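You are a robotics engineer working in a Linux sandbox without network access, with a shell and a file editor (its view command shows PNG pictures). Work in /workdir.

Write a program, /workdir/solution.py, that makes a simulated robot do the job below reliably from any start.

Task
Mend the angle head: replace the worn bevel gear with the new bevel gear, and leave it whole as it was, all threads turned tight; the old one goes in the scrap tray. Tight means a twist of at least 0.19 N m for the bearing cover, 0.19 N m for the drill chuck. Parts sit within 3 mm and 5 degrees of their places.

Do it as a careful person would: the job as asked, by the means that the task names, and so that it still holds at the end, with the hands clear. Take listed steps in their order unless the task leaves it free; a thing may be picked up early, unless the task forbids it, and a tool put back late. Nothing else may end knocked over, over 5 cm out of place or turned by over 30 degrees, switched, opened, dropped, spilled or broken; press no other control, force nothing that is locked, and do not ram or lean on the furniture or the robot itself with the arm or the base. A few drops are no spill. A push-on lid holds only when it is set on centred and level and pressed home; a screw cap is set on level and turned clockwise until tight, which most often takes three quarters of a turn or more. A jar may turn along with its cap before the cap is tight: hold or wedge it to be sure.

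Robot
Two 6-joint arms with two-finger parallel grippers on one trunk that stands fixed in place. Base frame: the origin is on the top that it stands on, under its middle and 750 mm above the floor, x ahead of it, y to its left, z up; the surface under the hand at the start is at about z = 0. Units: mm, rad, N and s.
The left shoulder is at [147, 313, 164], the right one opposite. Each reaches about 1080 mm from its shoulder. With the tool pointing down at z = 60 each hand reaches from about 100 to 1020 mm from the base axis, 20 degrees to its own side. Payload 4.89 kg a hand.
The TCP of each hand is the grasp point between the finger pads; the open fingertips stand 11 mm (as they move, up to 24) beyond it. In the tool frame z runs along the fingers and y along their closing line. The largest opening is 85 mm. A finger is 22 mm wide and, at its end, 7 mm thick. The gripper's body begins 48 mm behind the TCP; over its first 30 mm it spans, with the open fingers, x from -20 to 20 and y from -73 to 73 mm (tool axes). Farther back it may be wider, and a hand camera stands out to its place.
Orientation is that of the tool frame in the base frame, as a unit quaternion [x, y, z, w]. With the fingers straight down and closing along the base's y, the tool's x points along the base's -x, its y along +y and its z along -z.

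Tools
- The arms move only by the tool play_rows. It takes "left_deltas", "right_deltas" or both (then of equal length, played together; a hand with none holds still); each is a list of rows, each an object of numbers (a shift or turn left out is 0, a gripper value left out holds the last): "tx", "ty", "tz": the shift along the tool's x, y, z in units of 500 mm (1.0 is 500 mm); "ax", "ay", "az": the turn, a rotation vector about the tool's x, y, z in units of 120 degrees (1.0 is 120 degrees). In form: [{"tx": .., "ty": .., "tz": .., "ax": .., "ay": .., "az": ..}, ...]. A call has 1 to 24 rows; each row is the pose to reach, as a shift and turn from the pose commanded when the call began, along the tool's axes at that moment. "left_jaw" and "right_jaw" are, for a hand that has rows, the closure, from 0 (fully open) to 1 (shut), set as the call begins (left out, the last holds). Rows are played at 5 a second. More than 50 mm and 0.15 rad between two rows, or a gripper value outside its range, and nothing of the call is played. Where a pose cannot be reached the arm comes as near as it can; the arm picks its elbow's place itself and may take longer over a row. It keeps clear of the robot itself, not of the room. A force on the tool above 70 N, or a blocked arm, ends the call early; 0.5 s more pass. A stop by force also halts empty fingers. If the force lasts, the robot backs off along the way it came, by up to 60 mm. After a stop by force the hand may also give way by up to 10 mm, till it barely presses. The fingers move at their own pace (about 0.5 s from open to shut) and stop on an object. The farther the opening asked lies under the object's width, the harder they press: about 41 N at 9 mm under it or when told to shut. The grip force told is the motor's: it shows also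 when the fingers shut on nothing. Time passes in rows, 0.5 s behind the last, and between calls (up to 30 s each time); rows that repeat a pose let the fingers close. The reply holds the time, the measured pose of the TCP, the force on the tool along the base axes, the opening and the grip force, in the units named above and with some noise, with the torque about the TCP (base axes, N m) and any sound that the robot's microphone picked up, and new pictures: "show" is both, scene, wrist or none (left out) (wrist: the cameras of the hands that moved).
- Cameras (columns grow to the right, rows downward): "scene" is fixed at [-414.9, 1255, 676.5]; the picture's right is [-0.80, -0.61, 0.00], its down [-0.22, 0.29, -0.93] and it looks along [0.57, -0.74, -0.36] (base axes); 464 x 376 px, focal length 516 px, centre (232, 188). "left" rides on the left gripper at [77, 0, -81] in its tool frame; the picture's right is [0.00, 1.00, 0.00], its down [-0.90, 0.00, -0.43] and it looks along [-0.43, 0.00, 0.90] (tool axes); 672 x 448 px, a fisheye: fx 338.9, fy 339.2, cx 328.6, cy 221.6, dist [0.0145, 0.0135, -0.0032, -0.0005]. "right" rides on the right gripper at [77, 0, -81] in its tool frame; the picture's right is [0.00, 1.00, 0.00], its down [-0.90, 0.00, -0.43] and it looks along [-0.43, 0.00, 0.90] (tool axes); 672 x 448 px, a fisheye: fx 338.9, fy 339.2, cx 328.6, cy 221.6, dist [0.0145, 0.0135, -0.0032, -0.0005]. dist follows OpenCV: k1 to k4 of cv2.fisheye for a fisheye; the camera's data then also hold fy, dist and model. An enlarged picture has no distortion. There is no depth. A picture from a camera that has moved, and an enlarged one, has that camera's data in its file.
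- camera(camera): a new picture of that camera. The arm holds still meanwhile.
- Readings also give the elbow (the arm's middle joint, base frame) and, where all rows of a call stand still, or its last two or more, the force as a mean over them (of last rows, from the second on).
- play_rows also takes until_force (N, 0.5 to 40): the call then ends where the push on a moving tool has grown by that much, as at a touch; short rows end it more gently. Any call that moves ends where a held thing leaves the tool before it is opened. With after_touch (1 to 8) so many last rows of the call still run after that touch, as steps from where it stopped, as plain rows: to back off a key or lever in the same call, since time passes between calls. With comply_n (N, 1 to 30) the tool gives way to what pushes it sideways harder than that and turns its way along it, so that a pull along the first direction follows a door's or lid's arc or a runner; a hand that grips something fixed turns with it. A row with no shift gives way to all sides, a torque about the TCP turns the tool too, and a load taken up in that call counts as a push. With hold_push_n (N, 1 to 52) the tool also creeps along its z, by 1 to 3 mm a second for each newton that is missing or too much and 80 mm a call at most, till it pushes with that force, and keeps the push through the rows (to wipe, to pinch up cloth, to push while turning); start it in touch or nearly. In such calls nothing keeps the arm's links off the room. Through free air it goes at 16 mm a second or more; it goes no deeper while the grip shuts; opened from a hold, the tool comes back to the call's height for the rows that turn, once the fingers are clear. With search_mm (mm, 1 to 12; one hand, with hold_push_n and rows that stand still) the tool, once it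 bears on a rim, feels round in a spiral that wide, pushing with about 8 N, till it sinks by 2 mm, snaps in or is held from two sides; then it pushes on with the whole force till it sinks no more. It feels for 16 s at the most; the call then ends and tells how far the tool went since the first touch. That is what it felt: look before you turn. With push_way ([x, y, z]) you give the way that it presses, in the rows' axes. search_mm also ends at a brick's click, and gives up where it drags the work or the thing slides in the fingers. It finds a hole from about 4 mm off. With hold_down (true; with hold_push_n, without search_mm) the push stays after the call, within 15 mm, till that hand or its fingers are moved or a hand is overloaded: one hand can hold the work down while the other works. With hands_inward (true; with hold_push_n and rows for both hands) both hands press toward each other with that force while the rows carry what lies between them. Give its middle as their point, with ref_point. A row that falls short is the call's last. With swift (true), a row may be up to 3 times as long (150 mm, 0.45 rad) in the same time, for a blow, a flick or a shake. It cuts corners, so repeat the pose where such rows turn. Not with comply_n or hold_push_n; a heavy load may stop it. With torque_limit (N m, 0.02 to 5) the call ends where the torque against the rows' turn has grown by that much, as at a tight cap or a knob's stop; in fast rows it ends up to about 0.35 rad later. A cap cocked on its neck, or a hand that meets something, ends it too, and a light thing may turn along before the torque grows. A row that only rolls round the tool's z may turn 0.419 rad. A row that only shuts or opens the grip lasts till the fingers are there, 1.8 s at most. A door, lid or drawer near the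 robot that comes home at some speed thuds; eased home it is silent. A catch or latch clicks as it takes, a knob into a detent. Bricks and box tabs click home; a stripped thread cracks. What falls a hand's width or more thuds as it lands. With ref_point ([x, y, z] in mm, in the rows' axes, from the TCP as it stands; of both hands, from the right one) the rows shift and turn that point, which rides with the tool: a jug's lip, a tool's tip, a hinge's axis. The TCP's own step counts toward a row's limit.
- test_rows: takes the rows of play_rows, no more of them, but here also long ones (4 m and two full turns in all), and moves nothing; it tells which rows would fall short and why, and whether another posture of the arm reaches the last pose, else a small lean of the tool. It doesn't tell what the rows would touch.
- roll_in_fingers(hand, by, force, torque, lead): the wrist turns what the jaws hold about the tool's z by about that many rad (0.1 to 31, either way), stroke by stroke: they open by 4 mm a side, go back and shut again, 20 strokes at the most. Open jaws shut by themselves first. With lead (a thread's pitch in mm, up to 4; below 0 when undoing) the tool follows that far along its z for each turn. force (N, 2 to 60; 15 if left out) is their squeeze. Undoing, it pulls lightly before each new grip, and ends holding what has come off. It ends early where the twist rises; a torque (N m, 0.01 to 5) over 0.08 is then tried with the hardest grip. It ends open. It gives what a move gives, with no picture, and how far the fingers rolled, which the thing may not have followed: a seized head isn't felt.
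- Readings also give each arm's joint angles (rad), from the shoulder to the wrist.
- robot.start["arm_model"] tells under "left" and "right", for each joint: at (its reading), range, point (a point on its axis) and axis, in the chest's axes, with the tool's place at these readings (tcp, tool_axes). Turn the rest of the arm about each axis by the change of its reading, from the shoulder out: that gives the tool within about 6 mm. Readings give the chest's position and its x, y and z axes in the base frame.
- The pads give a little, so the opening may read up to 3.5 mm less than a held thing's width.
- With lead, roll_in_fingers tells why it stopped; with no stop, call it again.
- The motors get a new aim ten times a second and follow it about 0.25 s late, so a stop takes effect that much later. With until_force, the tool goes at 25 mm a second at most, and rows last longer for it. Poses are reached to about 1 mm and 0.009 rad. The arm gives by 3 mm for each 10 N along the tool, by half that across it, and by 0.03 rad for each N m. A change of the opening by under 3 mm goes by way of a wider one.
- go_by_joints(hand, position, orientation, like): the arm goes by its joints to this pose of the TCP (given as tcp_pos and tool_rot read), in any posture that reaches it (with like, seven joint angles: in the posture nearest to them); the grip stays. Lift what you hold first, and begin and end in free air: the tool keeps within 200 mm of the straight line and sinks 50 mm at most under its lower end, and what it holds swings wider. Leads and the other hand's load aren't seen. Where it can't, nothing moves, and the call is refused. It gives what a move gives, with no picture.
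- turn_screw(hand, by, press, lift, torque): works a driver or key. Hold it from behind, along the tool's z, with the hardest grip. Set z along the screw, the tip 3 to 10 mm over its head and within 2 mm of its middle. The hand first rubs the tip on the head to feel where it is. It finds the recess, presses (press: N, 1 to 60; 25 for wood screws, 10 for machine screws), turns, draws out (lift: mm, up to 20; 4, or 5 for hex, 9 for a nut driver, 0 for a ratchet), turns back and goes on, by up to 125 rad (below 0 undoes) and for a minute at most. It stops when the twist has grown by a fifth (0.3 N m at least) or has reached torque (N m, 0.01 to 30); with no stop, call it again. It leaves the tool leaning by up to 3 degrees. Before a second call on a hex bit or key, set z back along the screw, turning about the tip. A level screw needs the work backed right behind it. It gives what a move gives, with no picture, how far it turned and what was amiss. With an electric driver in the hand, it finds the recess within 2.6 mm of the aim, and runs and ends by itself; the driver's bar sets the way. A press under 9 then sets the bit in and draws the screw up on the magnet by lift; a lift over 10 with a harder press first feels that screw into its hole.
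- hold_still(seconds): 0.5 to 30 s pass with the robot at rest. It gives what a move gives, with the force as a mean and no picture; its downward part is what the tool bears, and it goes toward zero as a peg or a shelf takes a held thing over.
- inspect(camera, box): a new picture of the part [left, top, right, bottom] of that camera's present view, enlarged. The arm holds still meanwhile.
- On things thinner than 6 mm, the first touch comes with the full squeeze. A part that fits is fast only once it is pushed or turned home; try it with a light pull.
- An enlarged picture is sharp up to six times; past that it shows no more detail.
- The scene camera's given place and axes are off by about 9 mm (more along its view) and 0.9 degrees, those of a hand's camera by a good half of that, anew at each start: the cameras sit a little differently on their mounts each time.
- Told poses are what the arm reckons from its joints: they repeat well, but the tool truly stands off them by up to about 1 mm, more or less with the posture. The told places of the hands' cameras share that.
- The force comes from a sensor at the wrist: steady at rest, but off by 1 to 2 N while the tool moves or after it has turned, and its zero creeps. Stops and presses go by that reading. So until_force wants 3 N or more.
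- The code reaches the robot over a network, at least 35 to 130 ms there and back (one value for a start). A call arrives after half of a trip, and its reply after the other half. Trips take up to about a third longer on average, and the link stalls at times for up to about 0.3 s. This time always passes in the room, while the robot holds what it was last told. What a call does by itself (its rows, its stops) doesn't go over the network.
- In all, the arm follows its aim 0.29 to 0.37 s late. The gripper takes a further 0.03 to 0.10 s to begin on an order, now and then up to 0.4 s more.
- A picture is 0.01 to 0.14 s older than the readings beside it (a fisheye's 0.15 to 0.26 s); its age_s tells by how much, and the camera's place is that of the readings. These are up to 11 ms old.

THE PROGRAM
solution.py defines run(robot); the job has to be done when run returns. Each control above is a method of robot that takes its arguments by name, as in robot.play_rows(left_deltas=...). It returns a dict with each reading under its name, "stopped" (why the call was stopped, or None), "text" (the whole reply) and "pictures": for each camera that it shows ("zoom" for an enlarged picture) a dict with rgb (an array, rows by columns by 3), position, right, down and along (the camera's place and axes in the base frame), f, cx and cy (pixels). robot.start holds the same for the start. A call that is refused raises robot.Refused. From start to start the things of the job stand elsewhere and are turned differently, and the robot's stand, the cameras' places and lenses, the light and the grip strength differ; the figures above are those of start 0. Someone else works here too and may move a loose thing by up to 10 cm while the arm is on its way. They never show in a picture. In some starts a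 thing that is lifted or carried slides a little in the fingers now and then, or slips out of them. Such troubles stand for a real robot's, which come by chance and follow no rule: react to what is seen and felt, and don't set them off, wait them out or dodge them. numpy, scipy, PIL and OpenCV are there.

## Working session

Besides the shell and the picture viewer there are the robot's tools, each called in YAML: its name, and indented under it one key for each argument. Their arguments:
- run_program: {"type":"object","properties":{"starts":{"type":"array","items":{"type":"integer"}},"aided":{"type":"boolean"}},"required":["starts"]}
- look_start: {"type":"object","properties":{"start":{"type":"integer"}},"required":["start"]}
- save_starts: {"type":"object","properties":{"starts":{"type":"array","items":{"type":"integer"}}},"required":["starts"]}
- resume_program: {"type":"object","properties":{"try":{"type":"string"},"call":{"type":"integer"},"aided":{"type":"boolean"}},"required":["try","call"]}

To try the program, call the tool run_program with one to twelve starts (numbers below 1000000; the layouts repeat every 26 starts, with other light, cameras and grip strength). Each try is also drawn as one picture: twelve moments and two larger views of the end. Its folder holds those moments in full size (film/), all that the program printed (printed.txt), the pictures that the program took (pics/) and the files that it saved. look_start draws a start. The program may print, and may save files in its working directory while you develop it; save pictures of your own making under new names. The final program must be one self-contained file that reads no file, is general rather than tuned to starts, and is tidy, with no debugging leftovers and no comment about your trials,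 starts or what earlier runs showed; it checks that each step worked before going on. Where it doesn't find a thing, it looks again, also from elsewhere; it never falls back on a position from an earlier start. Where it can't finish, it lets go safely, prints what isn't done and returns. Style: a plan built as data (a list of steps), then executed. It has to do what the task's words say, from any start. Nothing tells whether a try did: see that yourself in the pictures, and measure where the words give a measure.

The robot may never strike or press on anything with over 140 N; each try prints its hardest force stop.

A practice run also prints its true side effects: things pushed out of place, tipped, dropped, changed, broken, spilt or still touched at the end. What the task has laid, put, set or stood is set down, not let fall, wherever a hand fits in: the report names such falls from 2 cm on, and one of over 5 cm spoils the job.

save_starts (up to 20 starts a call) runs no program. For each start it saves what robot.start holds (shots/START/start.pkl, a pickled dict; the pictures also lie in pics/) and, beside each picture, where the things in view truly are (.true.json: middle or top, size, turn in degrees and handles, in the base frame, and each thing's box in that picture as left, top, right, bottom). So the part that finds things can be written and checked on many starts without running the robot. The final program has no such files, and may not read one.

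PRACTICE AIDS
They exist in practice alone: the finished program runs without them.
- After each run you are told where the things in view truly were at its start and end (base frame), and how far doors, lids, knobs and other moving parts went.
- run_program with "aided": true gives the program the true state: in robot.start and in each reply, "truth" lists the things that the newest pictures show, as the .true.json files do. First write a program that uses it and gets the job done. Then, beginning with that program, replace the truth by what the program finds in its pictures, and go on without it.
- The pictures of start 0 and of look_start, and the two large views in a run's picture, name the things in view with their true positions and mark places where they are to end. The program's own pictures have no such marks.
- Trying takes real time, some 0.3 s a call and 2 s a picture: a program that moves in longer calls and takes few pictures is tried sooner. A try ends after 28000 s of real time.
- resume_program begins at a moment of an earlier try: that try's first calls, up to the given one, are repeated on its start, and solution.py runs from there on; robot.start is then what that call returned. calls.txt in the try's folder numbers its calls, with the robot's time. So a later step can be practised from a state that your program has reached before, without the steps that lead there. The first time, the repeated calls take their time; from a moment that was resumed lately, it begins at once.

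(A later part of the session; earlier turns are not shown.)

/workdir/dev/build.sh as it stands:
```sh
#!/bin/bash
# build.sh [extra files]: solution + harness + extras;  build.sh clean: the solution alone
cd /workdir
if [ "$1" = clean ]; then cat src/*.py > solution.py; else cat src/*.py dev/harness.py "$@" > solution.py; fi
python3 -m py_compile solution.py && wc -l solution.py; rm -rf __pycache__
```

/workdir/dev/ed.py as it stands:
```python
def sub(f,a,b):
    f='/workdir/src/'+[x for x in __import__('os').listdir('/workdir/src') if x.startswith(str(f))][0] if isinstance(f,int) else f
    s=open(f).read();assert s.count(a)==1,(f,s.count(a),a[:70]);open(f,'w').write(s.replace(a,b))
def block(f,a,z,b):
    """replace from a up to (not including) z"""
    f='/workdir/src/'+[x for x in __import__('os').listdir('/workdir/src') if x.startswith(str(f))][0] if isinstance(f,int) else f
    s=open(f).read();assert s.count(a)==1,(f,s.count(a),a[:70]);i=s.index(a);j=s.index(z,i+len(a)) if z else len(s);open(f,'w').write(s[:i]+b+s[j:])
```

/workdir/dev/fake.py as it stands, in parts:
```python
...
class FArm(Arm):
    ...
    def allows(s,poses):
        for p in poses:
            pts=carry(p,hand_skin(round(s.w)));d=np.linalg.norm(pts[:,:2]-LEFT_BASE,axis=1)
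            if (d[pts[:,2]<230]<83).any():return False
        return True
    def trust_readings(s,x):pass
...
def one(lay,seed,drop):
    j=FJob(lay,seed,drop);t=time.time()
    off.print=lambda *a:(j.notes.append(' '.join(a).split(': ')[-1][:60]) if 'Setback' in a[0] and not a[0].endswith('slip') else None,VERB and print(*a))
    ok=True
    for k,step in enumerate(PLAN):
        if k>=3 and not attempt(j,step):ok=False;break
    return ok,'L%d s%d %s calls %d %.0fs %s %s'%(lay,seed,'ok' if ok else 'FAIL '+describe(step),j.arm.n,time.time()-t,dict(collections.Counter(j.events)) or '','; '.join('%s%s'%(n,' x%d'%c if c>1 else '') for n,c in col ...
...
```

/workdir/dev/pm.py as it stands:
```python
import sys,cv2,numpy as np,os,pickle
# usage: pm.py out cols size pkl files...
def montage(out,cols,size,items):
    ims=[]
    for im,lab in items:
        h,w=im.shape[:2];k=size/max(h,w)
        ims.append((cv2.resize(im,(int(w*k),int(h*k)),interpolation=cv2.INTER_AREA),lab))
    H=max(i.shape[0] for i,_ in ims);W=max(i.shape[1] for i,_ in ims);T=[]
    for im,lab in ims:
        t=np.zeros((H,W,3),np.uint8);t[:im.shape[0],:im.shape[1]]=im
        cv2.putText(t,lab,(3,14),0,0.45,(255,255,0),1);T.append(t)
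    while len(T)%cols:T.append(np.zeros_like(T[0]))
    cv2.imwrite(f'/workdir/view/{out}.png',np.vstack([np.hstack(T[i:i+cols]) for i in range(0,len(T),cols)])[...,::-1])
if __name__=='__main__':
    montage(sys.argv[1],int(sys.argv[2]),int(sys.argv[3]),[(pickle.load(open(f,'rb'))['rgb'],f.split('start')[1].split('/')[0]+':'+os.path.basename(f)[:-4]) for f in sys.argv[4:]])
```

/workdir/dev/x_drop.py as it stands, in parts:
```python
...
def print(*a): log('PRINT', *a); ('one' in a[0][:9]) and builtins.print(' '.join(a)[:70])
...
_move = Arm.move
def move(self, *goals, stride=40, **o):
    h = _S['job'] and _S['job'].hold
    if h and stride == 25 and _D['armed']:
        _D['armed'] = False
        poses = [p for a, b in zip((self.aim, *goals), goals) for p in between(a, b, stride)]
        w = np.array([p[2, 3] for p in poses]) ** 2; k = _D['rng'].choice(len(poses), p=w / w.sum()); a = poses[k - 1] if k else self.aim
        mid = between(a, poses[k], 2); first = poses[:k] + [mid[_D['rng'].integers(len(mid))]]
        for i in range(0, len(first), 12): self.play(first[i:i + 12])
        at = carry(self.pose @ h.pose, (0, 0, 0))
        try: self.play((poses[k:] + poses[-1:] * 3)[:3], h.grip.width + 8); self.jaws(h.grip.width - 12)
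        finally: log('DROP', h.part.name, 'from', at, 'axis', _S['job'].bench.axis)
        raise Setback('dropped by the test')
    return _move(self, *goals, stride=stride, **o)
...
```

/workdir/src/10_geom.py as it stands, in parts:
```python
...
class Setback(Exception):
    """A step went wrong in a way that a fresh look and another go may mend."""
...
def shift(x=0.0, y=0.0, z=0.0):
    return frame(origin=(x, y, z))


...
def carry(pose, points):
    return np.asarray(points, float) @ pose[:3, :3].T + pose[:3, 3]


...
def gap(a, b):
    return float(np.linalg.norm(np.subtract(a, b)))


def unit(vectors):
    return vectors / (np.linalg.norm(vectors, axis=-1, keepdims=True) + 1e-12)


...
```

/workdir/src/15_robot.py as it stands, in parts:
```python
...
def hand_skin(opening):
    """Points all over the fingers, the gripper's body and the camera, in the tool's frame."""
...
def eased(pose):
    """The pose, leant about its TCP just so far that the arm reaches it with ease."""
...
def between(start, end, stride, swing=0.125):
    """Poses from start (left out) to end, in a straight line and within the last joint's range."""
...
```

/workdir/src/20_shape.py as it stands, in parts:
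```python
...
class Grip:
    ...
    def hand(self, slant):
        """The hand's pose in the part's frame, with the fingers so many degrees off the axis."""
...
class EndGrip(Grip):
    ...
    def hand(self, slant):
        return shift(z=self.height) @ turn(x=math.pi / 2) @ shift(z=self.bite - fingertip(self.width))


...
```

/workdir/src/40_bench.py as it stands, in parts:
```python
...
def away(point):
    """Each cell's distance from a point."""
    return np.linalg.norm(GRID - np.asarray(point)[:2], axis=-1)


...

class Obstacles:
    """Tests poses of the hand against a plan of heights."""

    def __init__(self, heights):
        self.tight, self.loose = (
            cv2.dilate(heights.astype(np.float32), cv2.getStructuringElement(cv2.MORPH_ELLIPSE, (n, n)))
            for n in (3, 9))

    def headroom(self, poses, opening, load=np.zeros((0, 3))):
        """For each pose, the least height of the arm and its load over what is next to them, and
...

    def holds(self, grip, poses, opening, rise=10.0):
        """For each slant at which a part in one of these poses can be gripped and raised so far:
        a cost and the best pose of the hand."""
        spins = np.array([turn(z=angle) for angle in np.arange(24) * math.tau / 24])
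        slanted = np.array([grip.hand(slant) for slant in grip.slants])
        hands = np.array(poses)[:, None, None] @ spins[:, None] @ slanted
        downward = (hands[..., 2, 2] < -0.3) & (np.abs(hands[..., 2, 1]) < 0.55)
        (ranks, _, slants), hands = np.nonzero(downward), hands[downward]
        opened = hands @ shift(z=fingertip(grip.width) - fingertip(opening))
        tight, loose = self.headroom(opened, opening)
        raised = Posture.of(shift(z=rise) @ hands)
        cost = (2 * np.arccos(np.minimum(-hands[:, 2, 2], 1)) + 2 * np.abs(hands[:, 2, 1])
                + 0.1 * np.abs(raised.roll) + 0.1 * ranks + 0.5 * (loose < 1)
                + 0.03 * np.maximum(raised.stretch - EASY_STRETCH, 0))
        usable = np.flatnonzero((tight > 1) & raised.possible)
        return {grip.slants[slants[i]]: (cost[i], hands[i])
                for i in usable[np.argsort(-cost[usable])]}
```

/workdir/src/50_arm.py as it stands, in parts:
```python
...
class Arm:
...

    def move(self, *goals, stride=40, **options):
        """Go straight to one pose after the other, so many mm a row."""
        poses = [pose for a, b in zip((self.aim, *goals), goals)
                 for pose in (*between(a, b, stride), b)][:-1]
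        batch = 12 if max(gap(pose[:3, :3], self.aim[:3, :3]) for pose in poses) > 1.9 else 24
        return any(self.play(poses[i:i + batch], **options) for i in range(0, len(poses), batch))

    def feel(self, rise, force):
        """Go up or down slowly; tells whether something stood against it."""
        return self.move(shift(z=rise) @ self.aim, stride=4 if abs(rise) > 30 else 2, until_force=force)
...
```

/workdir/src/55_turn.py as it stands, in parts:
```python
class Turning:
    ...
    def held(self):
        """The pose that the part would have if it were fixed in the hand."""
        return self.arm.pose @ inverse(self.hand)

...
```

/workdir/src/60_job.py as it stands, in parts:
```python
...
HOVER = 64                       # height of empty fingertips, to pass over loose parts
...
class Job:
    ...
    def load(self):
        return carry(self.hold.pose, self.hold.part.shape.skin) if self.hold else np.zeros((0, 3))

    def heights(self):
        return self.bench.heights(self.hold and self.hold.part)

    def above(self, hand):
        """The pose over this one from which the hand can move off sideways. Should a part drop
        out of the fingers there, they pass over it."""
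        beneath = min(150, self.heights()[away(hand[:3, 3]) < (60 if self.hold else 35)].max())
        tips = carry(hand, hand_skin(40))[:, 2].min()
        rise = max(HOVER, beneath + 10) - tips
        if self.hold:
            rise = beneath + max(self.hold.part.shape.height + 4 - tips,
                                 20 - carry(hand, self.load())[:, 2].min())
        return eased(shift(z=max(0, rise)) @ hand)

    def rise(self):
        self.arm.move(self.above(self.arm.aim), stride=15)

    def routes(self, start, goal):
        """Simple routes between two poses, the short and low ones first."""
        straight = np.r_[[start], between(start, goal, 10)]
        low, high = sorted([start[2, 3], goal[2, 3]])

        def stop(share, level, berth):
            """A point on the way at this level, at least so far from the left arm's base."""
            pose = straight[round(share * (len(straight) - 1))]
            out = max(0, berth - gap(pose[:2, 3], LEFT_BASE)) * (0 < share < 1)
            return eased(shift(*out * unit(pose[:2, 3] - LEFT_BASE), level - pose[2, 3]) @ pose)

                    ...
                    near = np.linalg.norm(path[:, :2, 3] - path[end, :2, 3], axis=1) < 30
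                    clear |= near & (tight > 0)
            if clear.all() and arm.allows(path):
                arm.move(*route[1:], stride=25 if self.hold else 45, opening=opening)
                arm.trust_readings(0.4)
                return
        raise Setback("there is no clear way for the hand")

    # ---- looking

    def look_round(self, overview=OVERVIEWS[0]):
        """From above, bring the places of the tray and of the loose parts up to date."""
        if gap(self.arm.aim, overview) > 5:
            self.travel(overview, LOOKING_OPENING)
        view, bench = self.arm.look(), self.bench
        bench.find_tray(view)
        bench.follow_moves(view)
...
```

```bash
cd /workdir; cat dev/fake.py dev/off.py dev/tloc.py dev/drops.py
```

```text
"""planner test with a kinematic stand-in: fake.py droprate seeds [layouts]"""
import sys; sys.path.insert(0,'/workdir/dev')
import off
from off import *
import collections
STATES={}
for f in sorted(glob.glob('/workdir/runs/01[456]_*/state03_*.pkl')):STATES[int(f.split('start')[1].split('/')[0])%26]=f
def gear_of(f):
    import re
    l=[l for l in open(os.path.dirname(f)+'/log.txt') if 'new bevel gear far' in l][0]
    return eval(re.search(r'TRUE (\[.*?\])',l)[1])
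class FArm(Arm):
    def __init__(s,job,S):s.job=job;s.aim=S['aim'];s.w=60.;s.held=None;s.n=0;s.rowcount=0;s.camera=S['camera'];s.mount=S['mount'];s.lens=S['lens']
    pose=property(lambda s:s.aim);opening=property(lambda s:s.w)
    def allows(s,poses):
        for p in poses:
            pts=carry(p,hand_skin(round(s.w)));d=np.linalg.norm(pts[:,:2]-LEFT_BASE,axis=1)
            if (d[pts[:,2]<230]<83).any():return False
        return True
    def trust_readings(s,x):pass
    grips=property(lambda s:bool(s.held))
    def play(s,poses,opening=None,**o):
        j=s.job;W=j.world;s.n+=1;s.rowcount+=len(poses)
        assert len(poses)<=24
        if opening is not None:
            if s.held and opening>s.w:
                j.settle(s.held[0]);s.held=None
            if not s.held:
                was=s.w;s.w=opening
                for p,T in W.items():
                    for g in p.grips:
                        q=carry(inverse(s.aim)@T,(0,0,g.height))
                        if opening<g.width<was and abs(q[0])<13 and abs(q[1])<6 and fingertip(g.width)-30<q[2]<fingertip(g.width)+2.5 and not s.held and (j.want is p):s.held=p,inverse(s.aim)@T;s.w=g.width
        for p in poses:
            assert gap(p[:3,3],s.aim[:3,3])<50.01
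            if not Posture.of(p).stretch<816 or abs(Posture.of(p).roll)>3.1:raise Setback('FAKE fell short')
            if s.held:
                part,rel=s.held;T=p@rel;c=carry(T,part.shape.middle)
                floor=part.seat+part.thread if gap(T[:2,3],j.bench.axis)<3 else j.bench.floor(c)
                low=carry(T,part.shape.skin)[:,2].min()
                if low<floor-.3 and p[2,3]<s.aim[2,3]:
                    s.aim=shift(z=floor-low)@p;W[part]=s.aim@rel
                    if 'until_force' not in o:j.events.append('CRASH '+part.name)
                    return True
                W[part]=T
                if gap(p[:3,3],s.aim[:3,3])>1 and j.rng.random()<j.drop*gap(p[:3,3],s.aim[:3,3])/300 and j.drops<2:
                    j.drops+=1;j.fall(part);s.held=None;s.w-=12;s.aim=p;raise Setback('slip')
            s.aim=p
            pts=carry(p,hand_skin(round(s.w)))
            if s.held:pts=np.r_[pts,carry(W[s.held[0]],s.held[0].shape.skin)]
            for q,T in W.items():
                if q is not j.want and not(s.held and q is s.held[0]) and gap(T[:2,3],j.bench.axis)>3:
                    l=carry(inverse(T),pts)
                    if ((np.hypot(l[:,0],l[:,1])<q.shape.radius*.8)&(l[:,2]>0)&(l[:,2]<q.shape.height*.8)).any():j.events.append('HIT '+q.name)
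            if (pts[:,2]<-.5).any():j.events.append('HIT table')
        return False
class FT:
    def __init__(s,j,part,t):s.j,s.part,s.t=j,part,t;s.height=0
    def undo(s):s.j.world[s.part]=shift(*s.j.bench.axis,s.part.seat+s.part.thread);s.j.notes.append('%s stroke %.1f tilt %.1f'%(s.part.name[-5:],s.t.stroke,math.pi-lean(s.t.hand)))
    def do_up(s):s.j.world[s.part]=shift(*s.j.bench.axis,s.part.seat);return .3
class FJob(Job):
    def __init__(s,lay,seed,drop):
        S,b=lstate(STATES[lay]);A=off.Arm;off.Arm=lambda r:FArm(s,S);Job.__init__(s,None);off.Arm=A
        b.fixed=np.where(b.fixed>400,240,b.fixed);s.bench=b
        s.rng=np.random.default_rng(seed*100+lay);s.drop=drop;s.drops=0;s.events=[];s.notes=[];s.want=None
        s.world=dict(b.poses);s.world[NEW_GEAR]=shift(*gear_of(STATES[lay])[:2]);b.find_tray=lambda v:True
    def settle(s,part):
        T=squared(part,s.world[part]);c=carry(T,part.shape.middle)
        if gap(T[:2,3],s.bench.axis)<3:return
        a=0 if lean(T)<part.rights+.01 else min(part.rests[1:],key=lambda a:abs(a-lean(T)))
        s.world[part]=leaning(part.shape,c,a,heading_of(T),s.bench.floor(c))
    def fall(s,part):
        b=s.bench;T=s.world[part]
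        if gap(T[:2,3],b.axis)<3 and T[2,3]<100:s.world[part]=shift(*b.axis,part.seat+part.thread);return
        H=b.heights(part)
        for k in range(999):
            c=T[:2,3]+s.rng.normal(0,15+k,2);a=s.rng.choice(part.rests);P=leaning(part.shape,c,a,s.rng.uniform(0,7),b.floor(c));sk=carry(P,part.shape.skin)
            if (H[footprint(sk)]==b.floor(c)).all():break
        s.world[part]=P;s.notes.append('FELL %s %s ln%.1f hd%.1f fl%d'%(part.name,c.round(),a,heading_of(P),b.floor(c)))
    def look_round(s,overview=OVERVIEWS[0]):
        if gap(s.arm.aim,overview)>5:s.travel(overview,LOOKING_OPENING)
    def measure(s,part,guess,far=False):
        if gap(guess[:2,3],s.world[part][:2,3])>70:return guess,0
        return squared(part,s.world[part]),1
    def find(s,part):s.look_round();s.bench.poses[part]=squared(part,s.world[part]);s.want=part
    def see_in_hand(s):return True
    def turning(s,part):s.want=part;return FT(s,part,Job.turning(s,part))
    def let_go(s):
        Job.let_go(s)
        if VERB:print('   let go',s.want.name,carry(s.world[s.want],s.want.shape.middle),'ln%.1f hd%.1f'%(lean(s.world[s.want]),heading_of(s.world[s.want])),'tilt %.2f'%(math.pi-lean(s.arm.aim)))
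VERB=os.environ.get('V')
def one(lay,seed,drop):
    j=FJob(lay,seed,drop);t=time.time()
    off.print=lambda *a:(j.notes.append(' '.join(a).split(': ')[-1][:60]) if 'Setback' in a[0] and not a[0].endswith('slip') else None,VERB and print(*a))
    ok=True
    for k,step in enumerate(PLAN):
        if k>=3 and not attempt(j,step):ok=False;break
    return ok,'L%d s%d %s calls %d %.0fs %s %s'%(lay,seed,'ok' if ok else 'FAIL '+describe(step),j.arm.n,time.time()-t,dict(collections.Counter(j.events)) or '','; '.join('%s%s'%(n,' x%d'%c if c>1 else '') for n,c in collections.Counter(j.notes).items() if drop==0 or 'stroke' not in n)),j
if __name__=='__main__':
    drop=float(sys.argv[1]);n=good=0
    for seed in eval(sys.argv[2]):
        for lay in (eval(sys.argv[3]) if len(sys.argv)>3 else sorted(STATES)):
            ok,txt,j=one(lay,seed,drop);n+=1;good+=ok
            if not(ok and os.environ.get('Q') and not j.events):print(txt,flush=True)
    print(good,'of',n)
import glob,pickle,sys,os,time
sys.path.insert(0,'/workdir/dev')
for f in sorted(glob.glob('/workdir/src/[1-8]*.py')):exec(compile(open(f).read(),f,'exec'))
from pm import montage
np.set_printoptions(precision=2,suppress=True,linewidth=200)
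def draw(v,shape,pose,im=None,col=(0,255,0)):
    im=v.lens['rgb'].copy() if im is None else im
    pts,_=shape.outline(carry(inverse(pose),v.pose[:3,3]))
    for u in v.project(carry(pose,pts)):cv2.circle(im,(int(round(u[0])),int(round(u[1]))),2,col,-1)
    c,_=cv2.findContours((v.clear<.5).astype(np.uint8),cv2.RETR_LIST,cv2.CHAIN_APPROX_SIMPLE);cv2.drawContours(im,c,-1,(255,0,255),1)
    return im
def lv(f,mount=None):
    d=pickle.load(open(f,'rb'));d['rgb']=np.ascontiguousarray(cv2.imdecode(d['rgb'],1)[...,::-1])
    v=View(d,d['mount'] if mount is None else mount,d['grey'])
    for box in finger_boxes(d['opening'])+[PALM]:v.hide(carry(d['tool'],list(itertools.product(*np.add(box,(-.7,.7))))))
    return v
PARTS={p.name:p for p in(CHUCK,COVER,BEARING,WORN_GEAR,NEW_GEAR)}
def lstate(f):
    S=pickle.load(open(glob.glob(f)[0],'rb'));b=Bench();vars(b).update(S['bench']);b.fixed=b.fixed.astype(float);b.robot=b.robot.astype(float);b.poses={PARTS[k]:v for k,v in S['poses'].items()};return S,b
def mapim(b,v=None):
    H=b.heights();im=cv2.applyColorMap(np.uint8(255*np.sqrt(np.clip(H/330,0,1))),cv2.COLORMAP_TURBO)[...,::-1].copy()
    if v is not None:
        r=v.sample(v.lens['rgb'],layer(0));im=np.where((H>0)[...,None],im//3+r//3*2,r)
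    return im
def why(ob,pose,opening,load=np.zeros((0,3))):
    P=Posture.of(pose[None]);sk=np.r_[hand_skin(round(opening)),load];pts=np.r_[carry(pose,sk),P.skin()[0]];c=cell_of(pts);o='poss %s st %.0f roll %.2f'%(P.possible[0],P.stretch[0],P.roll[0])
    for plan in(ob.tight,ob.loose):
        h=pts[:,2]-plan[c];i=h.argmin();o+=' | %.1f at %s %s'%(h[i],pts[i].round(),sk[i].round() if i<len(sk) else 'arm%d'%((i-len(sk))//18))
    return o
"""re-run locate on logged views that show a fallen part: tloc.py runglob"""
import sys,re; sys.path.insert(0,'/workdir/dev')
from off import *
it=[];seen=set()
for d in sorted(glob.glob('runs/'+sys.argv[1])):
    S,b=lstate(d+'/state04*')
    for l in open(d+'/log.txt'):
        m=re.search(r'measure v(\d+) (\D+?) (far )?\s*loc (\d\.\d\d) .*?\[([^\[]*)\] .*TRUE (\[.*\]) ln(\d+)',l)
        if not m or int(m[7])<10:continue
        p=PARTS[m[2].strip()];c=np.array(m[5].split(),float);t=np.array(eval(m[6]))
        if gap(c,t)>30:continue
        v=lv(f'{d}/v{int(m[1]):03d}.pkl');key=(d,p.name,*(t//8),*(v.pose[:3,3]//40))
        if key in seen:continue
        seen.add(key)
        if 'gear' in p.name:v.fill_teeth(p.shape.colour,gap(c,v.pose[:3,3]))
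        t0=time.time();T,s=locate(p,[v],leaning(p.shape,c,0,0,b.floor(t)),b.floor(t))
        print(d[-8:],m[1],p.name,m[3],m[4],'-> %.2f'%s,(carry(T,p.shape.middle)-t).round(1),'ln %.0f/%s'%(math.degrees(lean(T)),m[7]),'%.1fs'%(time.time()-t0))
        if s<.8:it+=[(draw(v,p.shape,T),d[-3:]+' '+m[1]),(np.uint8(255*np.dstack([v.shares[p.shape.colour]]*3)),'')]
if it:montage('a',6,300,it[:24])
import sys,re,glob,collections
for d in sorted(glob.glob('runs/%s_*'%sys.argv[1])):
    L=open(d+'/log.txt').read().split('\n');print('==',d)
    for i,l in enumerate(L):
        if ' DROP ' in l or 'slipped' in l or 'left the tool' in l:
            j=next((k for k in range(i,len(L)) if ' STEP ' in L[k]),len(L));t=next((x.split('TRUE')[1][:-5] for x in L[i:j] if 'measure' in x and 'TRUE' in x),'?')
            sb=collections.Counter(x.split(': ',1)[1][:48] for x in L[i+1:j] if 'PRINT Setb' in x and 'by the test' not in x)
            print(' ',re.sub('axis.*|PRINT Setback in','',l)[:90],'->',t,'%.0fs'%(float(L[min(j,len(L)-2)].split()[0])-float(l.split()[0])),dict(sb) or '')
```

```bash
cd /workdir; ls runs | tail -32; ls runs/017_start271 | grep -v -E '^(v|o)[0-9]' ; grep -l -E "slipped|left the tool" runs/*/log.txt; for d in runs/017_start271 runs/017_start274 runs/018_start277 runs/016_start277 runs/015_start271 runs/015_start274; do echo == $d; grep -n -B6 -A3 -E "slipped|left the tool" $d/moves.txt | cut -c1-220 | head -24; done
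```

```text
015_start271
015_start274
016_start272
016_start273
016_start276
016_start277
016_start278
016_start279
016_start280
016_start282
016_start284
016_start285
017_start15
017_start260
017_start261
017_start262
017_start264
017_start266
017_start268
017_start271
017_start272
017_start274
017_start282
017_start283
018_start263
018_start267
018_start269
018_start270
018_start273
018_start274
018_start276
018_start277
calls.txt
film
film.png
log.txt
map3.png
moves.txt
pics
printed.txt
solution.py
state00_c0.pkl
state01_c5.pkl
state02_c11.pkl
state03_c25.pkl
state04_c29.pkl
state05_c98.pkl
state06_c158.pkl
state07_c183.pkl
state07_c450.pkl
state08_c211.pkl
state09_c250.pkl
state10_c274.pkl
state11_c328.pkl
state12_c376.pkl
state13_c404.pkl
state15_c456.pkl
runs/012_start12/log.txt
runs/017_start271/log.txt
runs/017_start274/log.txt
runs/018_start274/log.txt
runs/018_start277/log.txt
== runs/017_start271
210-331.4 c221 4 [360.2 313.   32.9] hd3.11 tl0.00 F [-0.4, 0.5, -1.1] T [-0.07, -0.07, -0.01] w 40.9 34.6 
211-333.1 c222 5 [360.3 312.8 104.2] hd3.11 tl0.00 F [-0.6, 0.0, -1.0] T [0.01, -0.08, -0.02] w 40.9 34.5 
212-333.1 c222 PRINT Setback in 'put the new bevel gear on the spindle': the new bevel gear needs a better hold
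213-334.0 c223 1 [360.3 312.9 104.3] hd3.11 tl0.00 F [0.0, 0.0, -0.7] T [0.0, 0.0, 0.01] w 40.9 35.0 
214-334.8 c224 1 [360.3 312.9 104.3] hd3.11 tl0.00 F [0.0, -0.3, -0.8] T [0.02, -0.01, 0.01] w 40.9 35.0 
215-336.8 c226 6 [306.2 146.9  88.6] hd3.12 tl0.00 F [0.6, 0.6, 0.3] T [-0.09, 0.07, 0.0] w 28.8 0.1 
216:337.7 c227 13 [306.6 147.   88.1] hd3.12 tl0.00 F [-0.1, 0.2, 0.3] T [-0.03, -0.01, 0.02] w 28.8 0.1 stopped in row 2 (right hand): the held thing left the tool; the commanded pose is now the
217:337.7 c227 PRINT Setback while getting clear: stopped in row 2 (right hand): the held thing left the tool; the commanded pose is now the measured one
218-340.4 c229 10 [309.7 169.2 380. ] hd3.14 tl0.44 F [-1.9, -0.3, -0.9] T [0.03, -0.2, 0.0] w 59.6 0.1 
219-340.4 c231 measure v36 new bevel gear far True loc 0.94 [305.  173.4  11.5] ln0 hd0 TRUE [305.0, 174.0, 12.0] ln0 0.1s
220-340.4 c231 hold 21.5 39.5 [304.8 173.   36.9] hd-2.08 tl0.09 -> [222.3 460.2  57.5] ln0 hd78 [222.2 459.8  82.9] hd-1.83 tl0.09 0.1s
== runs/017_start274
150-264.9 c143 2 [221.7 507.5 130.6] hd-1.83 tl0.26 F [-0.1, -0.1, 0.2] T [0.0, -0.01, 0.01] w 54.7 0.1 
151-266.0 c144 2 [220.5 507.2 130.8] hd-1.83 tl0.26 F [0.1, 0.1, 0.2] T [-0.02, 0.02, 0.03] w 54.7 0.1 
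152-267.2 c145 2 [221.6 507.7 130.4] hd-1.83 tl0.26 F [0.0, 0.3, 0.3] T [-0.05, 0.0, 0.01] w 54.7 0.1 
153-268.4 c146 1 [221.8 507.6 130.6] hd-1.83 tl0.26 F [0.5, -0.5, 1.2] T [0.01, 0.03, 0.01] w 36.7 40.5 
154-270.3 c147 6 [221.5 507.6 142.4] hd-1.83 tl0.26 F [-0.1, -0.6, -2.0] T [0.09, -0.01, 0.0] w 36.7 40.4 
155-271.2 c148 1 [221.2 506.3 156.8] hd-1.83 tl0.26 F [0.0, -0.3, -0.4] T [0.05, 0.0, -0.01] w 37.1 1.8 
156:272.4 c150 5 [222.3 476.5 143. ] hd-1.87 tl0.24 F [-4.6, -51.1, -17.1] T [-1.13, 0.14, 0.14] w 24.8 0.1 stopped in row 3 (right hand): the held thing left the tool; the commanded pose is now the
157:272.4 c150 PRINT Setback in 'take the drill chuck off and stand it aside': stopped in row 3 (right hand): the held thing left the tool; the commanded pose is now the measured one
158-273.9 c151 2 [221.1 491.3 156.7] hd-1.86 tl0.28 F [0.0, -0.2, -0.5] T [0.06, -0.01, 0.01] w 55.1 0.1 
159-275.2 c152 3 [220.6 489.3 198.7] hd-1.86 tl0.28 F [-0.6, 0.1, -0.2] T [0.0, -0.07, -0.04] w 55.1 0.0 
160-278.8 c154 13 [304.9 173.3 381.4] hd-3.13 tl0.43 F [0.7, 1.1, -2.2] T [-0.13, 0.18, 0.14] w 59.8 0.1 
== runs/018_start277
73-128.8 c80 1 [222.2 459.1 179.8] hd-1.83 tl0.11 F [2.2, 0.8, -1.1] T [-0.08, 0.31, 0.04] w 54.7 0.1 
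74-131.9 c81 12 [222.  459.  128.1] hd-1.83 tl0.09 F [-0.3, 0.0, 0.6] T [-0.01, -0.05, 0.01] w 54.7 0.1 
75-133.0 c82 1 [221.9 459.  128.5] hd-1.82 tl0.09 F [-0.7, -0.1, 1.2] T [-0.03, -0.06, 0.0] w 36.8 38.2 
76-135.3 c83 8 [222.  459.1 142.3] hd-1.82 tl0.09 F [0.3, -0.3, -2.3] T [0.07, 0.05, -0.01] w 36.8 38.2 
77-136.5 c84 3 [221.7 459.1 181.4] hd-1.82 tl0.11 F [-0.2, 0.1, 0.2] T [0.0, -0.02, -0.01] w 25.0 0.0 
78-138.9 c86 2 [221.8 459.  181.6] hd-1.83 tl0.11 F [0.1, -0.3, -0.2] T [0.05, 0.04, 0.01] w 54.7 0.1 
79:138.9 c86 PRINT Setback in 'take the drill chuck off and stand it aside': the drill chuck slipped out of the fingers
80-139.9 c87 1 [221.8 459.  181.6] hd-1.83 tl0.11 F [0.1, -0.2, -0.3] T [0.05, 0.03, 0.01] w 60.2 0.1 
81-140.8 c88 1 [222.2 459.1 182.8] hd-1.83 tl0.11 F [0.2, -0.1, -0.2] T [0.03, 0.05, 0.02] w 60.2 0.1 
82-144.5 c90 14 [309.5 169.9 380.8] hd3.14 tl0.44 F [3.9, -0.2, 0.2] T [0.04, 0.54, 0.01] w 60.2 0.0 
== runs/016_start277
== runs/015_start271
== runs/015_start274
```

```bash
cd /workdir; cat runs/017_start271/printed.txt | cut -c1-200; sed -n 1,200p runs/017_start271/log.txt | cut -c1-200 | sed -n 20,60p; grep -n -B8 -A3 -E "slipped|left the tool" runs/012_start12/log.txt | cut -c1-200 | head -40
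```

```text
Setback in 'put the new bevel gear on the spindle': the new bevel gear needs a better hold
Setback while getting clear: stopped in row 2 (right hand): the held thing left the tool; the commanded pose i
Setback in 'put the bearing cover on the spindle': the bearing cover doesn't sit in its place
The bearing cover is tight at 0.31 N m.
The drill chuck is tight at 0.27 N m.
Done: the new gear is in, the head is closed tight and the worn gear is in the tray.
223.6 c140 hold 40 58 [222.3 460.3  94.1] hd-1.57 tl0.09 -> [177.  282.   20.8] ln0 hd78 [177.  282.1  44.1] hd-1.83 tl0.09 0.2s
239.5 c152 inhand v18 bearing cover 0.99 [ 0.2 -0.   0.1] [ 0.1 -0.   0. ] [177.1 281.3  85.1] ln0 hd96 TRUE [177.0, 281.0, 85.0] ln0
248.6 c158 measure v19 bearing cover  True loc 0.98 [177.1 282.4  21.2] ln0 hd-29 TRUE [177.0, 282.0, 21.0] ln0 0.1s
248.6 c158 STEP take the ball bearing off and stand it aside
251.9 c162 measure v21 ball bearing far True loc 1.00 [220.7 458.8  75.2] ln0 hd0 TRUE [222.0, 460.0, 75.0] ln0 0.1s
251.9 c162 hold 30 48 [220.7 458.8  94.1] hd-1.80 tl0.00 -> [267.  246.    6.2] ln0 hd0 [267.  246.   25.1] hd-2.09 tl0.00 0.2s
255.9 c165 measure v22 ball bearing  True fit 1.00 [222.3 460.2  76.3] ln1 hd72 TRUE [222.0, 460.0, 75.0] ln0 0.1s
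255.9 c165 hold 30 48 [222.3 460.2  95.3] hd-1.83 tl0.00 -> [267.  246.    6.2] ln0 hd0 [267.  246.   25.1] hd-2.09 tl0.00 0.3s
270.6 c177 inhand v23 ball bearing 1.00 [ 0.4 -0.1 -1. ] [ 0.  -0.5 -0. ] [266.5 245.1  68.4] ln0 hd60 TRUE [267.0, 245.0, 68.0] ln0
280.0 c183 measure v24 ball bearing  True loc 1.00 [266.4 246.2   6.7] ln0 hd-12 TRUE [266.0, 246.0, 6.0] ln0 0.1s
280.0 c183 STEP have the worn bevel gear in the scrap tray
282.9 c188 measure v27 worn bevel gear far True loc 0.81 [221.1 459.5  56.5] ln2 hd64 TRUE [222.0, 460.0, 58.0] ln0 1.2s
282.9 c188 hold 21.5 39.5 [221.4 459.8  81.9] hd-1.77 tl0.05 -> [165.   81.   15.5] ln0 hd-90 [165.   80.6  40.9] hd-1.57 tl0.09 0.5s
288.3 c191 measure v28 worn bevel gear  True fit 0.79 [222.2 460.2  56.3] ln1 hd35 TRUE [222.0, 460.0, 58.0] ln0 0.1s
288.3 c191 hold 21.5 39.5 [222.2 459.8  81.7] hd-1.83 tl0.09 -> [165.   81.   15.5] ln0 hd-90 [165.   80.6  40.9] hd-1.57 tl0.09 0.5s
304.3 c201 inhand v29 worn bevel gear 0.81 [-4.6 -0.7 -1.4] [0.  5.4 0. ] [164.5  85.   72.5] ln6 hd-93 TRUE [165.0, 81.0, 76.0] ln0
313.8 c207 measure v30 worn bevel gear  True loc 0.92 [164.8  78.3  15.5] ln0 hd0 TRUE [165.0, 78.0, 16.0] ln0 1.2s
319.2 c211 STEP put the new bevel gear on the spindle
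319.2 c213 measure v33 new bevel gear far True loc 0.98 [360.4 311.7  11.5] ln0 hd0 TRUE [360.0, 312.0, 12.0] ln0 0.1s
319.2 c213 hold 41 59 [360.4 311.7  24.6] hd-3.14 tl0.00 -> [285.  165.   11.5] ln0 hd0 [285.  165.   24.6] hd-2.09 tl0.00 0.4s
322.6 c216 measure v34 new bevel gear  True loc 0.99 [359.8 312.8  11.5] ln0 hd0 TRUE [360.0, 312.0, 12.0] ln0 0.1s
322.6 c216 hold 41 59 [359.8 312.8  24.6] hd3.12 tl0.00 -> [285.  165.   11.5] ln0 hd0 [285.  165.   24.6] hd-2.09 tl0.00 0.4s
333.1 c222 PRINT Setback in 'put the new bevel gear on the spindle': the new bevel gear needs a better hold
337.7 c227 PRINT Setback while getting clear: stopped in row 2 (right hand): the held thing left the tool; the commanded pose is now the measured one
340.4 c231 measure v36 new bevel gear far True loc 0.94 [305.  173.4  11.5] ln0 hd0 TRUE [305.0, 174.0, 12.0] ln0 0.1s
340.4 c231 hold 21.5 39.5 [304.8 173.   36.9] hd-2.08 tl0.09 -> [222.3 460.2  57.5] ln0 hd78 [222.2 459.8  82.9] hd-1.83 tl0.09 0.1s
343.6 c234 measure v37 new bevel gear  True loc 1.00 [305.  173.4  11.5] ln0 hd0 TRUE [305.0, 174.0, 12.0] ln0 0.1s
343.6 c234 hold 21.5 39.5 [304.8 173.   36.9] hd-2.05 tl0.09 -> [222.3 460.2  57.5] ln0 hd78 [222.2 459.8  82.9] hd-1.83 tl0.09 0.1s
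355.8 c243 inhand v38 new bevel gear 1.00 [-0.4 -0.3 -0.3] [ 0. -1. -0.] [221.  461.1 130.4] ln1 hd87 TRUE [221.0, 461.0, 131.0] ln1
366.3 c250 measure v39 new bevel gear  True fit 1.00 [222.3 460.2  57.3] ln1 hd85 TRUE [222.0, 460.0, 58.0] ln0 0.1s
366.3 c250 STEP put the ball bearing on the spindle
369.9 c254 measure v41 ball bearing far True loc 1.00 [266.4 245.2   6.2] ln0 hd0 TRUE [266.0, 246.0, 6.0] ln0 0.1s
369.9 c254 hold 30 48 [266.4 245.2  25.1] hd-2.09 tl0.00 -> [222.3 460.2  75.2] ln0 hd0 [222.3 460.2  94.1] hd-1.83 tl0.00 0.1s
373.0 c257 measure v42 ball bearing  True loc 1.00 [267.3 247.1   6.2] ln0 hd0 TRUE [266.0, 246.0, 6.0] ln0 0.1s
373.0 c257 hold 30 48 [267.3 247.1  25.1] hd-2.08 tl0.00 -> [222.3 460.2  75.2] ln0 hd0 [222.3 460.2  94.1] hd-1.83 tl0.00 0.1s
384.9 c266 inhand v43 ball bearing 1.00 [ 1.4 -0.3  1.2] [ 0.  -0.3  0. ] [221.5 459.7 126.7] ln3 hd-109 TRUE [222.0, 460.0, 126.0] ln3
395.0 c274 measure v44 ball bearing  True fit 1.00 [222.4 460.2  74.9] ln1 hd-32 TRUE [222.0, 460.0, 75.0] ln0 0.1s
395.0 c274 STEP put the bearing cover on the spindle
398.6 c278 measure v46 bearing cover far True loc 0.87 [176.5 280.6  20.8] ln0 hd0 TRUE [177.0, 282.0, 21.0] ln0 1.2s
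398.6 c278 hold 40 58 [176.6 280.7  44.1] hd-1.91 tl0.09 -> [222.3 460.2  70.8] ln0 hd-90 [222.3 460.3  94.1] hd-1.57 tl0.09 0.1s
403.1 c281 measure v47 bearing cover  True loc 0.87 [177.4 283.2  20.8] ln0 hd0 TRUE [177.0, 282.0, 21.0] ln0 1.7s
111-      new bevel gear [261.0, 250.0] y3 t0 z[0.0, 23.0] s41.0 | ball bearing [222.0, 460.0] y-90 t0 z[69.0, 81.0] s30.0 | bearing cover [229.0, 179.0] y-100 t0 z[0.0, 41.0] s56.0 | drill chuck [290
112-play_rows r t 189.7 [222.3, 459.6, 139.5] yaw -1.57 F [0.1, -0.4, -0.5] T [0.09, 0.01, -0.01] w 43.9 0.2 None []
113-play_rows r t 191.1 [222.9, 459.5, 95.1] yaw -1.57 F [-0.4, 0.0, 0.8] T [-0.01, -0.04, 0.01] w 43.9 0.0 None []
114-play_rows r t 192.3 [222.3, 460.7, 95.2] yaw -1.57 F [-0.4, -0.1, 1.0] T [0.0, -0.05, 0.0] w 43.9 0.1 None []
115-play_rows r t 193.4 [222.3, 460.6, 95.2] yaw -1.57 F [-0.2, -0.3, 0.9] T [0.03, -0.03, -0.01] w 43.9 0.1 None []
116-play_rows r t 194.6 [222.9, 459.6, 94.3] yaw -1.57 F [-0.7, -0.4, 0.6] T [0.07, -0.09, -0.01] w 43.9 0.0 None []
117-play_rows r t 195.8 [222.6, 459.7, 94.5] yaw -1.57 F [-0.7, -0.2, 0.5] T [0.02, -0.09, -0.01] w 30.0 34.8 None []
118-play_rows r t 197.9 [222.4, 460.2, 128.6] yaw -1.57 F [0.0, -0.3, -0.9] T [0.03, 0.0, -0.02] w 17.9 0.2 None []
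119:play_rows r t 198.9 [222.5, 454.2, 128.7] yaw -1.57 F [0.4, -0.2, 1.2] T [0.01, 0.03, -0.01] w 17.9 0.1 stopped in row 2 (right hand): the held thing left the tool; the commanded pose is now the m
120-      new bevel gear [261.0, 250.0] y3 t0 z[0.0, 23.0] s41.0 | ball bearing [222.0, 460.0] y-90 t0 z[69.0, 81.0] s30.0 | bearing cover [229.0, 179.0] y-100 t0 z[0.0, 41.0] s56.0 | drill chuck [290
121-play_rows r t 200.6 [219.3, 331.0, 127.9] yaw -1.57 F [-0.2, 0.1, -0.2] T [-0.03, -0.01, 0.0] w 17.9 0.0 None []
122-play_rows r t 201.9 [220.0, 330.5, 34.9] yaw -1.57 F [0.2, -0.3, -0.3] T [0.04, 0.03, 0.01] w 17.9 0.0 None []
```

```bash
cd /workdir; grep -h -c "" runs/017_start264/log.txt; grep -n -E "cover" runs/017_start264/log.txt | cut -c1-190; grep -l "no longer where" runs/*/log.txt
```

```text
81
15:153.3 c96 STEP take the bearing cover off and stand it aside
17:226.8 c135 measure v16 bearing cover far True fit 0.93 [222.1 460.4  69.7] ln0 hd134 TRUE [222.0, 460.0, 70.0] ln0 0.1s
19:230.9 c138 measure v17 bearing cover  True fit 0.99 [222.  460.5  68.7] ln0 hd175 TRUE [222.0, 460.0, 70.0] ln0 0.1s
21:244.4 c147 inhand v18 bearing cover 1.00 [0.3 0.3 1.8] [ 0.1 -0.6 -0. ] [303.5 257.6  85.9] ln1 hd60 TRUE [303.0, 257.0, 86.0] ln0
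22:254.1 c153 measure v19 bearing cover  True loc 0.98 [303.4 257.7  21.3] ln0 hd-1 TRUE [303.0, 258.0, 21.0] ln0 0.1s
51:384.2 c251 STEP put the bearing cover on the spindle
52:387.8 c255 measure v43 bearing cover far True loc 0.87 [304.  258.1  20.8] ln0 hd0 TRUE [303.0, 258.0, 21.0] ln0 1.0s
54:391.9 c258 measure v44 bearing cover  True loc 0.90 [306.1 258.5  20.8] ln0 hd0 TRUE [350.0, 275.0, 22.0] ln0 0.1s
56:400.4 c264 PRINT Setback in 'put the bearing cover on the spindle': the fingers didn't close on the bearing cover
57:406.0 c270 measure v46 bearing cover far True loc 0.93 [365.7 281.6  20.8] ln0 hd0 TRUE [365.0, 281.0, 21.0] ln0 0.1s
59:408.8 c273 measure v47 bearing cover  True loc 0.95 [365.8 281.8  20.8] ln0 hd0 TRUE [365.0, 281.0, 21.0] ln0 0.1s
61:424.4 c285 inhand v48 bearing cover 0.99 [1.2 0.4 1. ] [-0.  -0.5  0. ] [222.2 458.5 141.2] ln1 hd96 TRUE [222.0, 458.0, 141.0] ln0
62:433.9 c291 measure v49 bearing cover  True fit 0.94 [222.2 460.4  69.7] ln1 hd114 TRUE [222.0, 460.0, 70.0] ln0 0.1s
63:433.9 c291 STEP screw the bearing cover tight
65:509.9 c339 measure v50 bearing cover  True fit 0.95 [222.  460.3  64.8] ln2 hd146 TRUE [222.0, 460.0, 66.0] ln0 0.1s
66:509.9 c339 PRINT The bearing cover is tight at 0.32 N m.
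```

```bash
cd /workdir; cp -r src /tmp/src_before_carry; cat > /tmp/e.py <<'EOF'
import sys; sys.path.insert(0,'/workdir/dev')
from ed import *
block(60,"    def above(self, hand):","    # ---- looking",'''    def above(self, hand):
        """The pose over this one from which the hand, or what it holds, can move off sideways."""
        beneath = min(150, self.heights()[away(hand[:3, 3]) < 35].max())
        level = beneath + 20 if self.hold else max(HOVER, beneath + 10)
        lowest = carry(hand, np.r_[hand_skin(40), self.load()])[:, 2].min()
        return eased(shift(z=max(0, level - lowest)) @ hand)

    def rise(self):
        self.arm.move(self.above(self.arm.aim), stride=15)

    def travel(self, goal, opening=None):
        """Go to a pose in free air; a load goes by the lowest way."""
        arm, obstacles = self.arm, Obstacles(self.heights())
        widest = max(arm.opening, opening or 0)
        routes = filter(len, (obstacles.route(arm.aim, goal, detour, widest, self.load())
                              for detour in (0, 35, -35, 70, -70, 120, -120)))
        for route in sorted(routes, key=effort) if self.hold else routes:
            if arm.allows(route):
                arm.move(*route, stride=30 if self.hold else 45, opening=opening)
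                arm.trust_readings(0.4)
                return
        raise Setback("there is no clear way for the hand")

''')
sub(40,"    def holds(self, grip, poses, opening, rise=10.0):",'''    def route(self, start, goal, detour, opening, load):
        """Poses that lead to the goal, so far to one side of the straight line and over all that is
        in the way; none if that can't be done. A load stays as low as it can."""
        path = np.r_[[start], between(start, goal, 7)]
        level = path[:, :3, 3] * (1, 1, 0)
        gone, to_go = (np.linalg.norm(level - level[end], axis=1) for end in (0, -1))
        aside = np.sign(detour) * np.minimum(np.minimum(gone, to_go), abs(detour))
        path[:, :3, 3] += aside[:, None] * np.cross((0, 0, 1), unit(level[-1] - level[0]))
        margin = 14 if len(load) else 4
        if len(load):
            path[1:-1, 2, 3] = min(start[2, 3], goal[2, 3])
        for _ in range(4):
            for i, height in enumerate((path[:, 2, 3] - 1.5 * np.abs(gone - gone[1:-1, None])).max(1), 1):
                path[i] = eased(shift(z=height - path[i, 2, 3]) @ path[i])
            tight, loose = self.headroom(path, opening, load)
            cramped = (gone < 30) & (loose[0] < margin) | (to_go < 30) & (loose[-1] < margin)
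            lack = np.where(cramped, -tight, margin - loose)[1:]
            if lack.max() <= 0:
                return path[1:]
            if lack.max() > 160:
                break
            path[1:-1, 2, 3] += np.where(lack > 0, lack + 2, 0)[:-1]
        return []

    def holds(self, grip, poses, opening, rise=10.0):''')
sub(40,"class Obstacles:",'''def effort(route):
    """A route's length, with its high stretches counted for more."""
    return np.linalg.norm(np.diff(route[:, :3, 3], axis=0), axis=1) @ route[1:, 2, 3]


class Obstacles:''')
block(50,"    def move(self, *goals","        batch = 12",'''    def move(self, *goals, stride=40, **options):
        """Go straight through one pose after the other, so many mm a row at most."""
        path = [pose for a, b in zip((self.aim, *goals), goals) for pose in between(a, b, stride)]
        poses, last = [], self.aim
        for pose, following in zip(path, path[1:]):
            if gap(last[:3, 3], following[:3, 3]) > stride or gap(last[:3, :3], following[:3, :3]) > 0.18:
                poses.append(last := pose)
        poses.append(path[-1])
''')
EOF
python3 /tmp/e.py; python3 --version; time Q=1 python3 dev/fake.py 0 "[0]"
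```

```text
Python 3.13.15
26 of 26
real	2m8.729s
user	1m56.873s
sys	0m11.774s
```

```bash
cd /workdir; cat > /tmp/t.py <<'EOF'
import sys; sys.path.insert(0,'/workdir/dev')
import fake
from fake import *
p0=FArm.play
def play(s,poses,opening=None,**o):
    if s.held and gap(poses[-1][:2,3],s.aim[:2,3])>30:
        print(s.held[0].name,' '.join('(%.0f %.0f %.0f)'%tuple((p@s.held[1])[:3,3]) for p in [s.aim,*poses]))
    return p0(s,poses,opening,**o)
FArm.play=play
for l in (0,11,14): print(one(l,0,0)[1])
EOF
python3 /tmp/t.py
```

```text
drill chuck (222 459 120) (230 435 116) (236 418 103) (240 406 88) (245 394 69) (249 382 50) (253 370 31) (261 347 20) (269 323 20) (278 300 20) (286 276 20) (288 270 20)
bearing cover (222 459 120) (232 435 116) (239 419 107) (237 401 88) (232 389 70) (228 378 51) (219 355 39) (210 332 39) (202 309 39) (193 286 39) (179 278 27) (155 268 20) (147 264 20)
ball bearing (222 461 120) (223 435 116) (223 415 96) (224 402 76) (224 389 57) (224 376 38) (225 350 40) (225 324 39) (226 298 39) (227 272 40) (227 253 22) (228 227 20) (228 207 20)
worn bevel gear (222 459 120) (222 432 116) (222 419 99) (222 405 79) (222 392 59) (222 379 39) (222 352 39) (222 325 39) (222 298 39) (222 278 27) (222 251 24) (222 224 28) (222 197 28) (222 170 38) (222 144 45) (222 117 45) (222 97 28) (222 70 24) (222 63 24)
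new bevel gear (216 325 20) (217 353 20) (218 375 33) (219 386 50) (219 398 67) (220 409 84) (220 420 101) (221 442 116) (222 459 120)
ball bearing (228 207 20) (227 233 20) (227 259 22) (226 285 31) (226 311 20) (225 337 20) (224 363 20) (224 376 38) (224 389 57) (224 402 76) (223 415 96) (223 435 116) (222 461 120)
bearing cover (147 264 20) (171 275 20) (195 292 20) (204 315 20) (213 338 20) (221 361 24) (226 372 42) (230 383 61) (235 395 79) (239 406 98) (236 427 116) (225 451 116) (222 459 120)
drill chuck (288 270 20) (280 294 20) (271 317 20) (263 341 20) (255 364 22) (251 376 41) (247 388 59) (242 400 78) (238 412 93) (232 430 116) (224 453 116) (222 459 120)
L0 s0 ok calls 127 5s  chuck stroke 3.0 tilt 0.0; cover stroke 3.0 tilt 0.0
drill chuck (222 459 120) (228 432 116) (231 415 103) (233 404 86) (236 393 69) (238 382 52) (240 371 35) (245 349 20) (249 327 20)
bearing cover (222 459 120) (235 437 116) (246 415 107) (243 403 88) (240 391 70) (234 367 71) (227 344 71) (221 320 71) (204 299 66) (189 291 48) (182 286 39) (174 282 20)
ball bearing (223 461 120) (228 436 116) (232 417 97) (234 405 78) (237 392 59) (242 367 65) (247 343 71) (252 318 71) (257 293 69) (261 274 47) (263 262 28) (267 243 20)
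worn bevel gear (222 459 120) (239 436 116) (251 421 99) (262 406 79) (279 383 71) (290 368 51) (301 352 31) (318 329 26) (320 302 32) (316 275 24) (312 249 24) (308 222 24) (304 196 24) (287 171 24) (264 154 24) (249 143 38) (226 126 45) (203 109 45) (180 92 38) (165 81 24)
new bevel gear (360 312 80) (351 322 80) (341 332 80) (332 341 80) (323 351 80) (314 361 80) (305 371 80) (295 380 80) (286 390 80) (277 400 80) (268 410 80) (259 420 80) (250 430 99) (241 440 116) (231 449 116) (222 459 120)
ball bearing (267 243 20) (263 262 28) (261 274 47) (257 293 69) (252 318 71) (247 343 71) (242 367 65) (237 392 59) (234 405 78) (232 417 97) (228 436 116) (223 461 120)
bearing cover (174 282 20) (182 286 39) (197 295 57) (217 308 71) (224 332 71) (230 356 71) (237 379 58) (242 397 79) (245 409 98) (240 429 116) (227 452 116) (222 459 120)
drill chuck (249 327 20) (243 355 20) (240 371 35) (238 382 52) (236 393 69) (233 404 86) (230 421 103) (226 443 116) (222 459 120)
L11 s0 ok calls 126 5s  chuck stroke 3.0 tilt 0.0; cover stroke 3.0 tilt 0.0
drill chuck (222 510 120) (234 483 116) (240 467 103) (245 456 85) (249 445 68) (254 435 51) (258 424 33) (267 403 20) (278 376 20) (285 360 20)
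bearing cover (223 510 120) (235 486 116) (244 463 106) (240 450 87) (236 438 67) (232 426 48) (228 413 29) (220 389 20) (214 370 30) (206 346 39) (197 321 39) (189 296 39) (179 273 39) (162 264 20) (138 252 20)
ball bearing (222 510 120) (222 493 116) (222 477 116) (221 461 92) (221 445 68) (220 429 44) (220 413 22) (219 398 20) (219 387 20)
worn bevel gear (222 510 120) (230 484 116) (233 471 99) (237 458 79) (240 446 59) (244 433 40) (251 407 39) (256 388 59) (263 363 71) (270 337 71) (275 318 59) (279 305 41) (286 280 45) (293 254 45) (300 229 38) (303 216 24)
new bevel gear (203 316 20) (223 332 33) (236 343 51) (243 367 59) (246 391 51) (248 409 28) (250 433 36) (251 446 54) (252 458 73) (254 470 91) (244 483 109) (228 503 116) (222 510 120)
ball bearing (219 387 20) (220 403 20) (220 419 28) (220 435 52) (221 451 76) (221 467 100) (222 483 116) (222 499 116) (222 510 120)
bearing cover (138 252 20) (162 264 20) (183 278 20) (191 303 20) (200 327 20) (208 352 20) (216 376 20) (224 401 20) (230 420 38) (234 432 58) (238 444 77) (242 456 96) (239 478 116) (227 502 116) (223 510 120)
drill chuck (285 360 20) (274 387 20) (263 413 20) (256 429 42) (252 440 59) (247 451 77) (243 461 94) (236 477 107) (227 499 116) (222 510 120)
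L14 s0 ok calls 122 5s  chuck stroke 1.1 tilt 0.3; cover stroke 1.2 tilt 0.3
```

```bash
cd /workdir; dev/build.sh; df -h /workdir | tail -1; du -sh runs
```

```text
1601 solution.py
/dev/vda        252G  4.7G   77G   6% /
3.1G	runs
```

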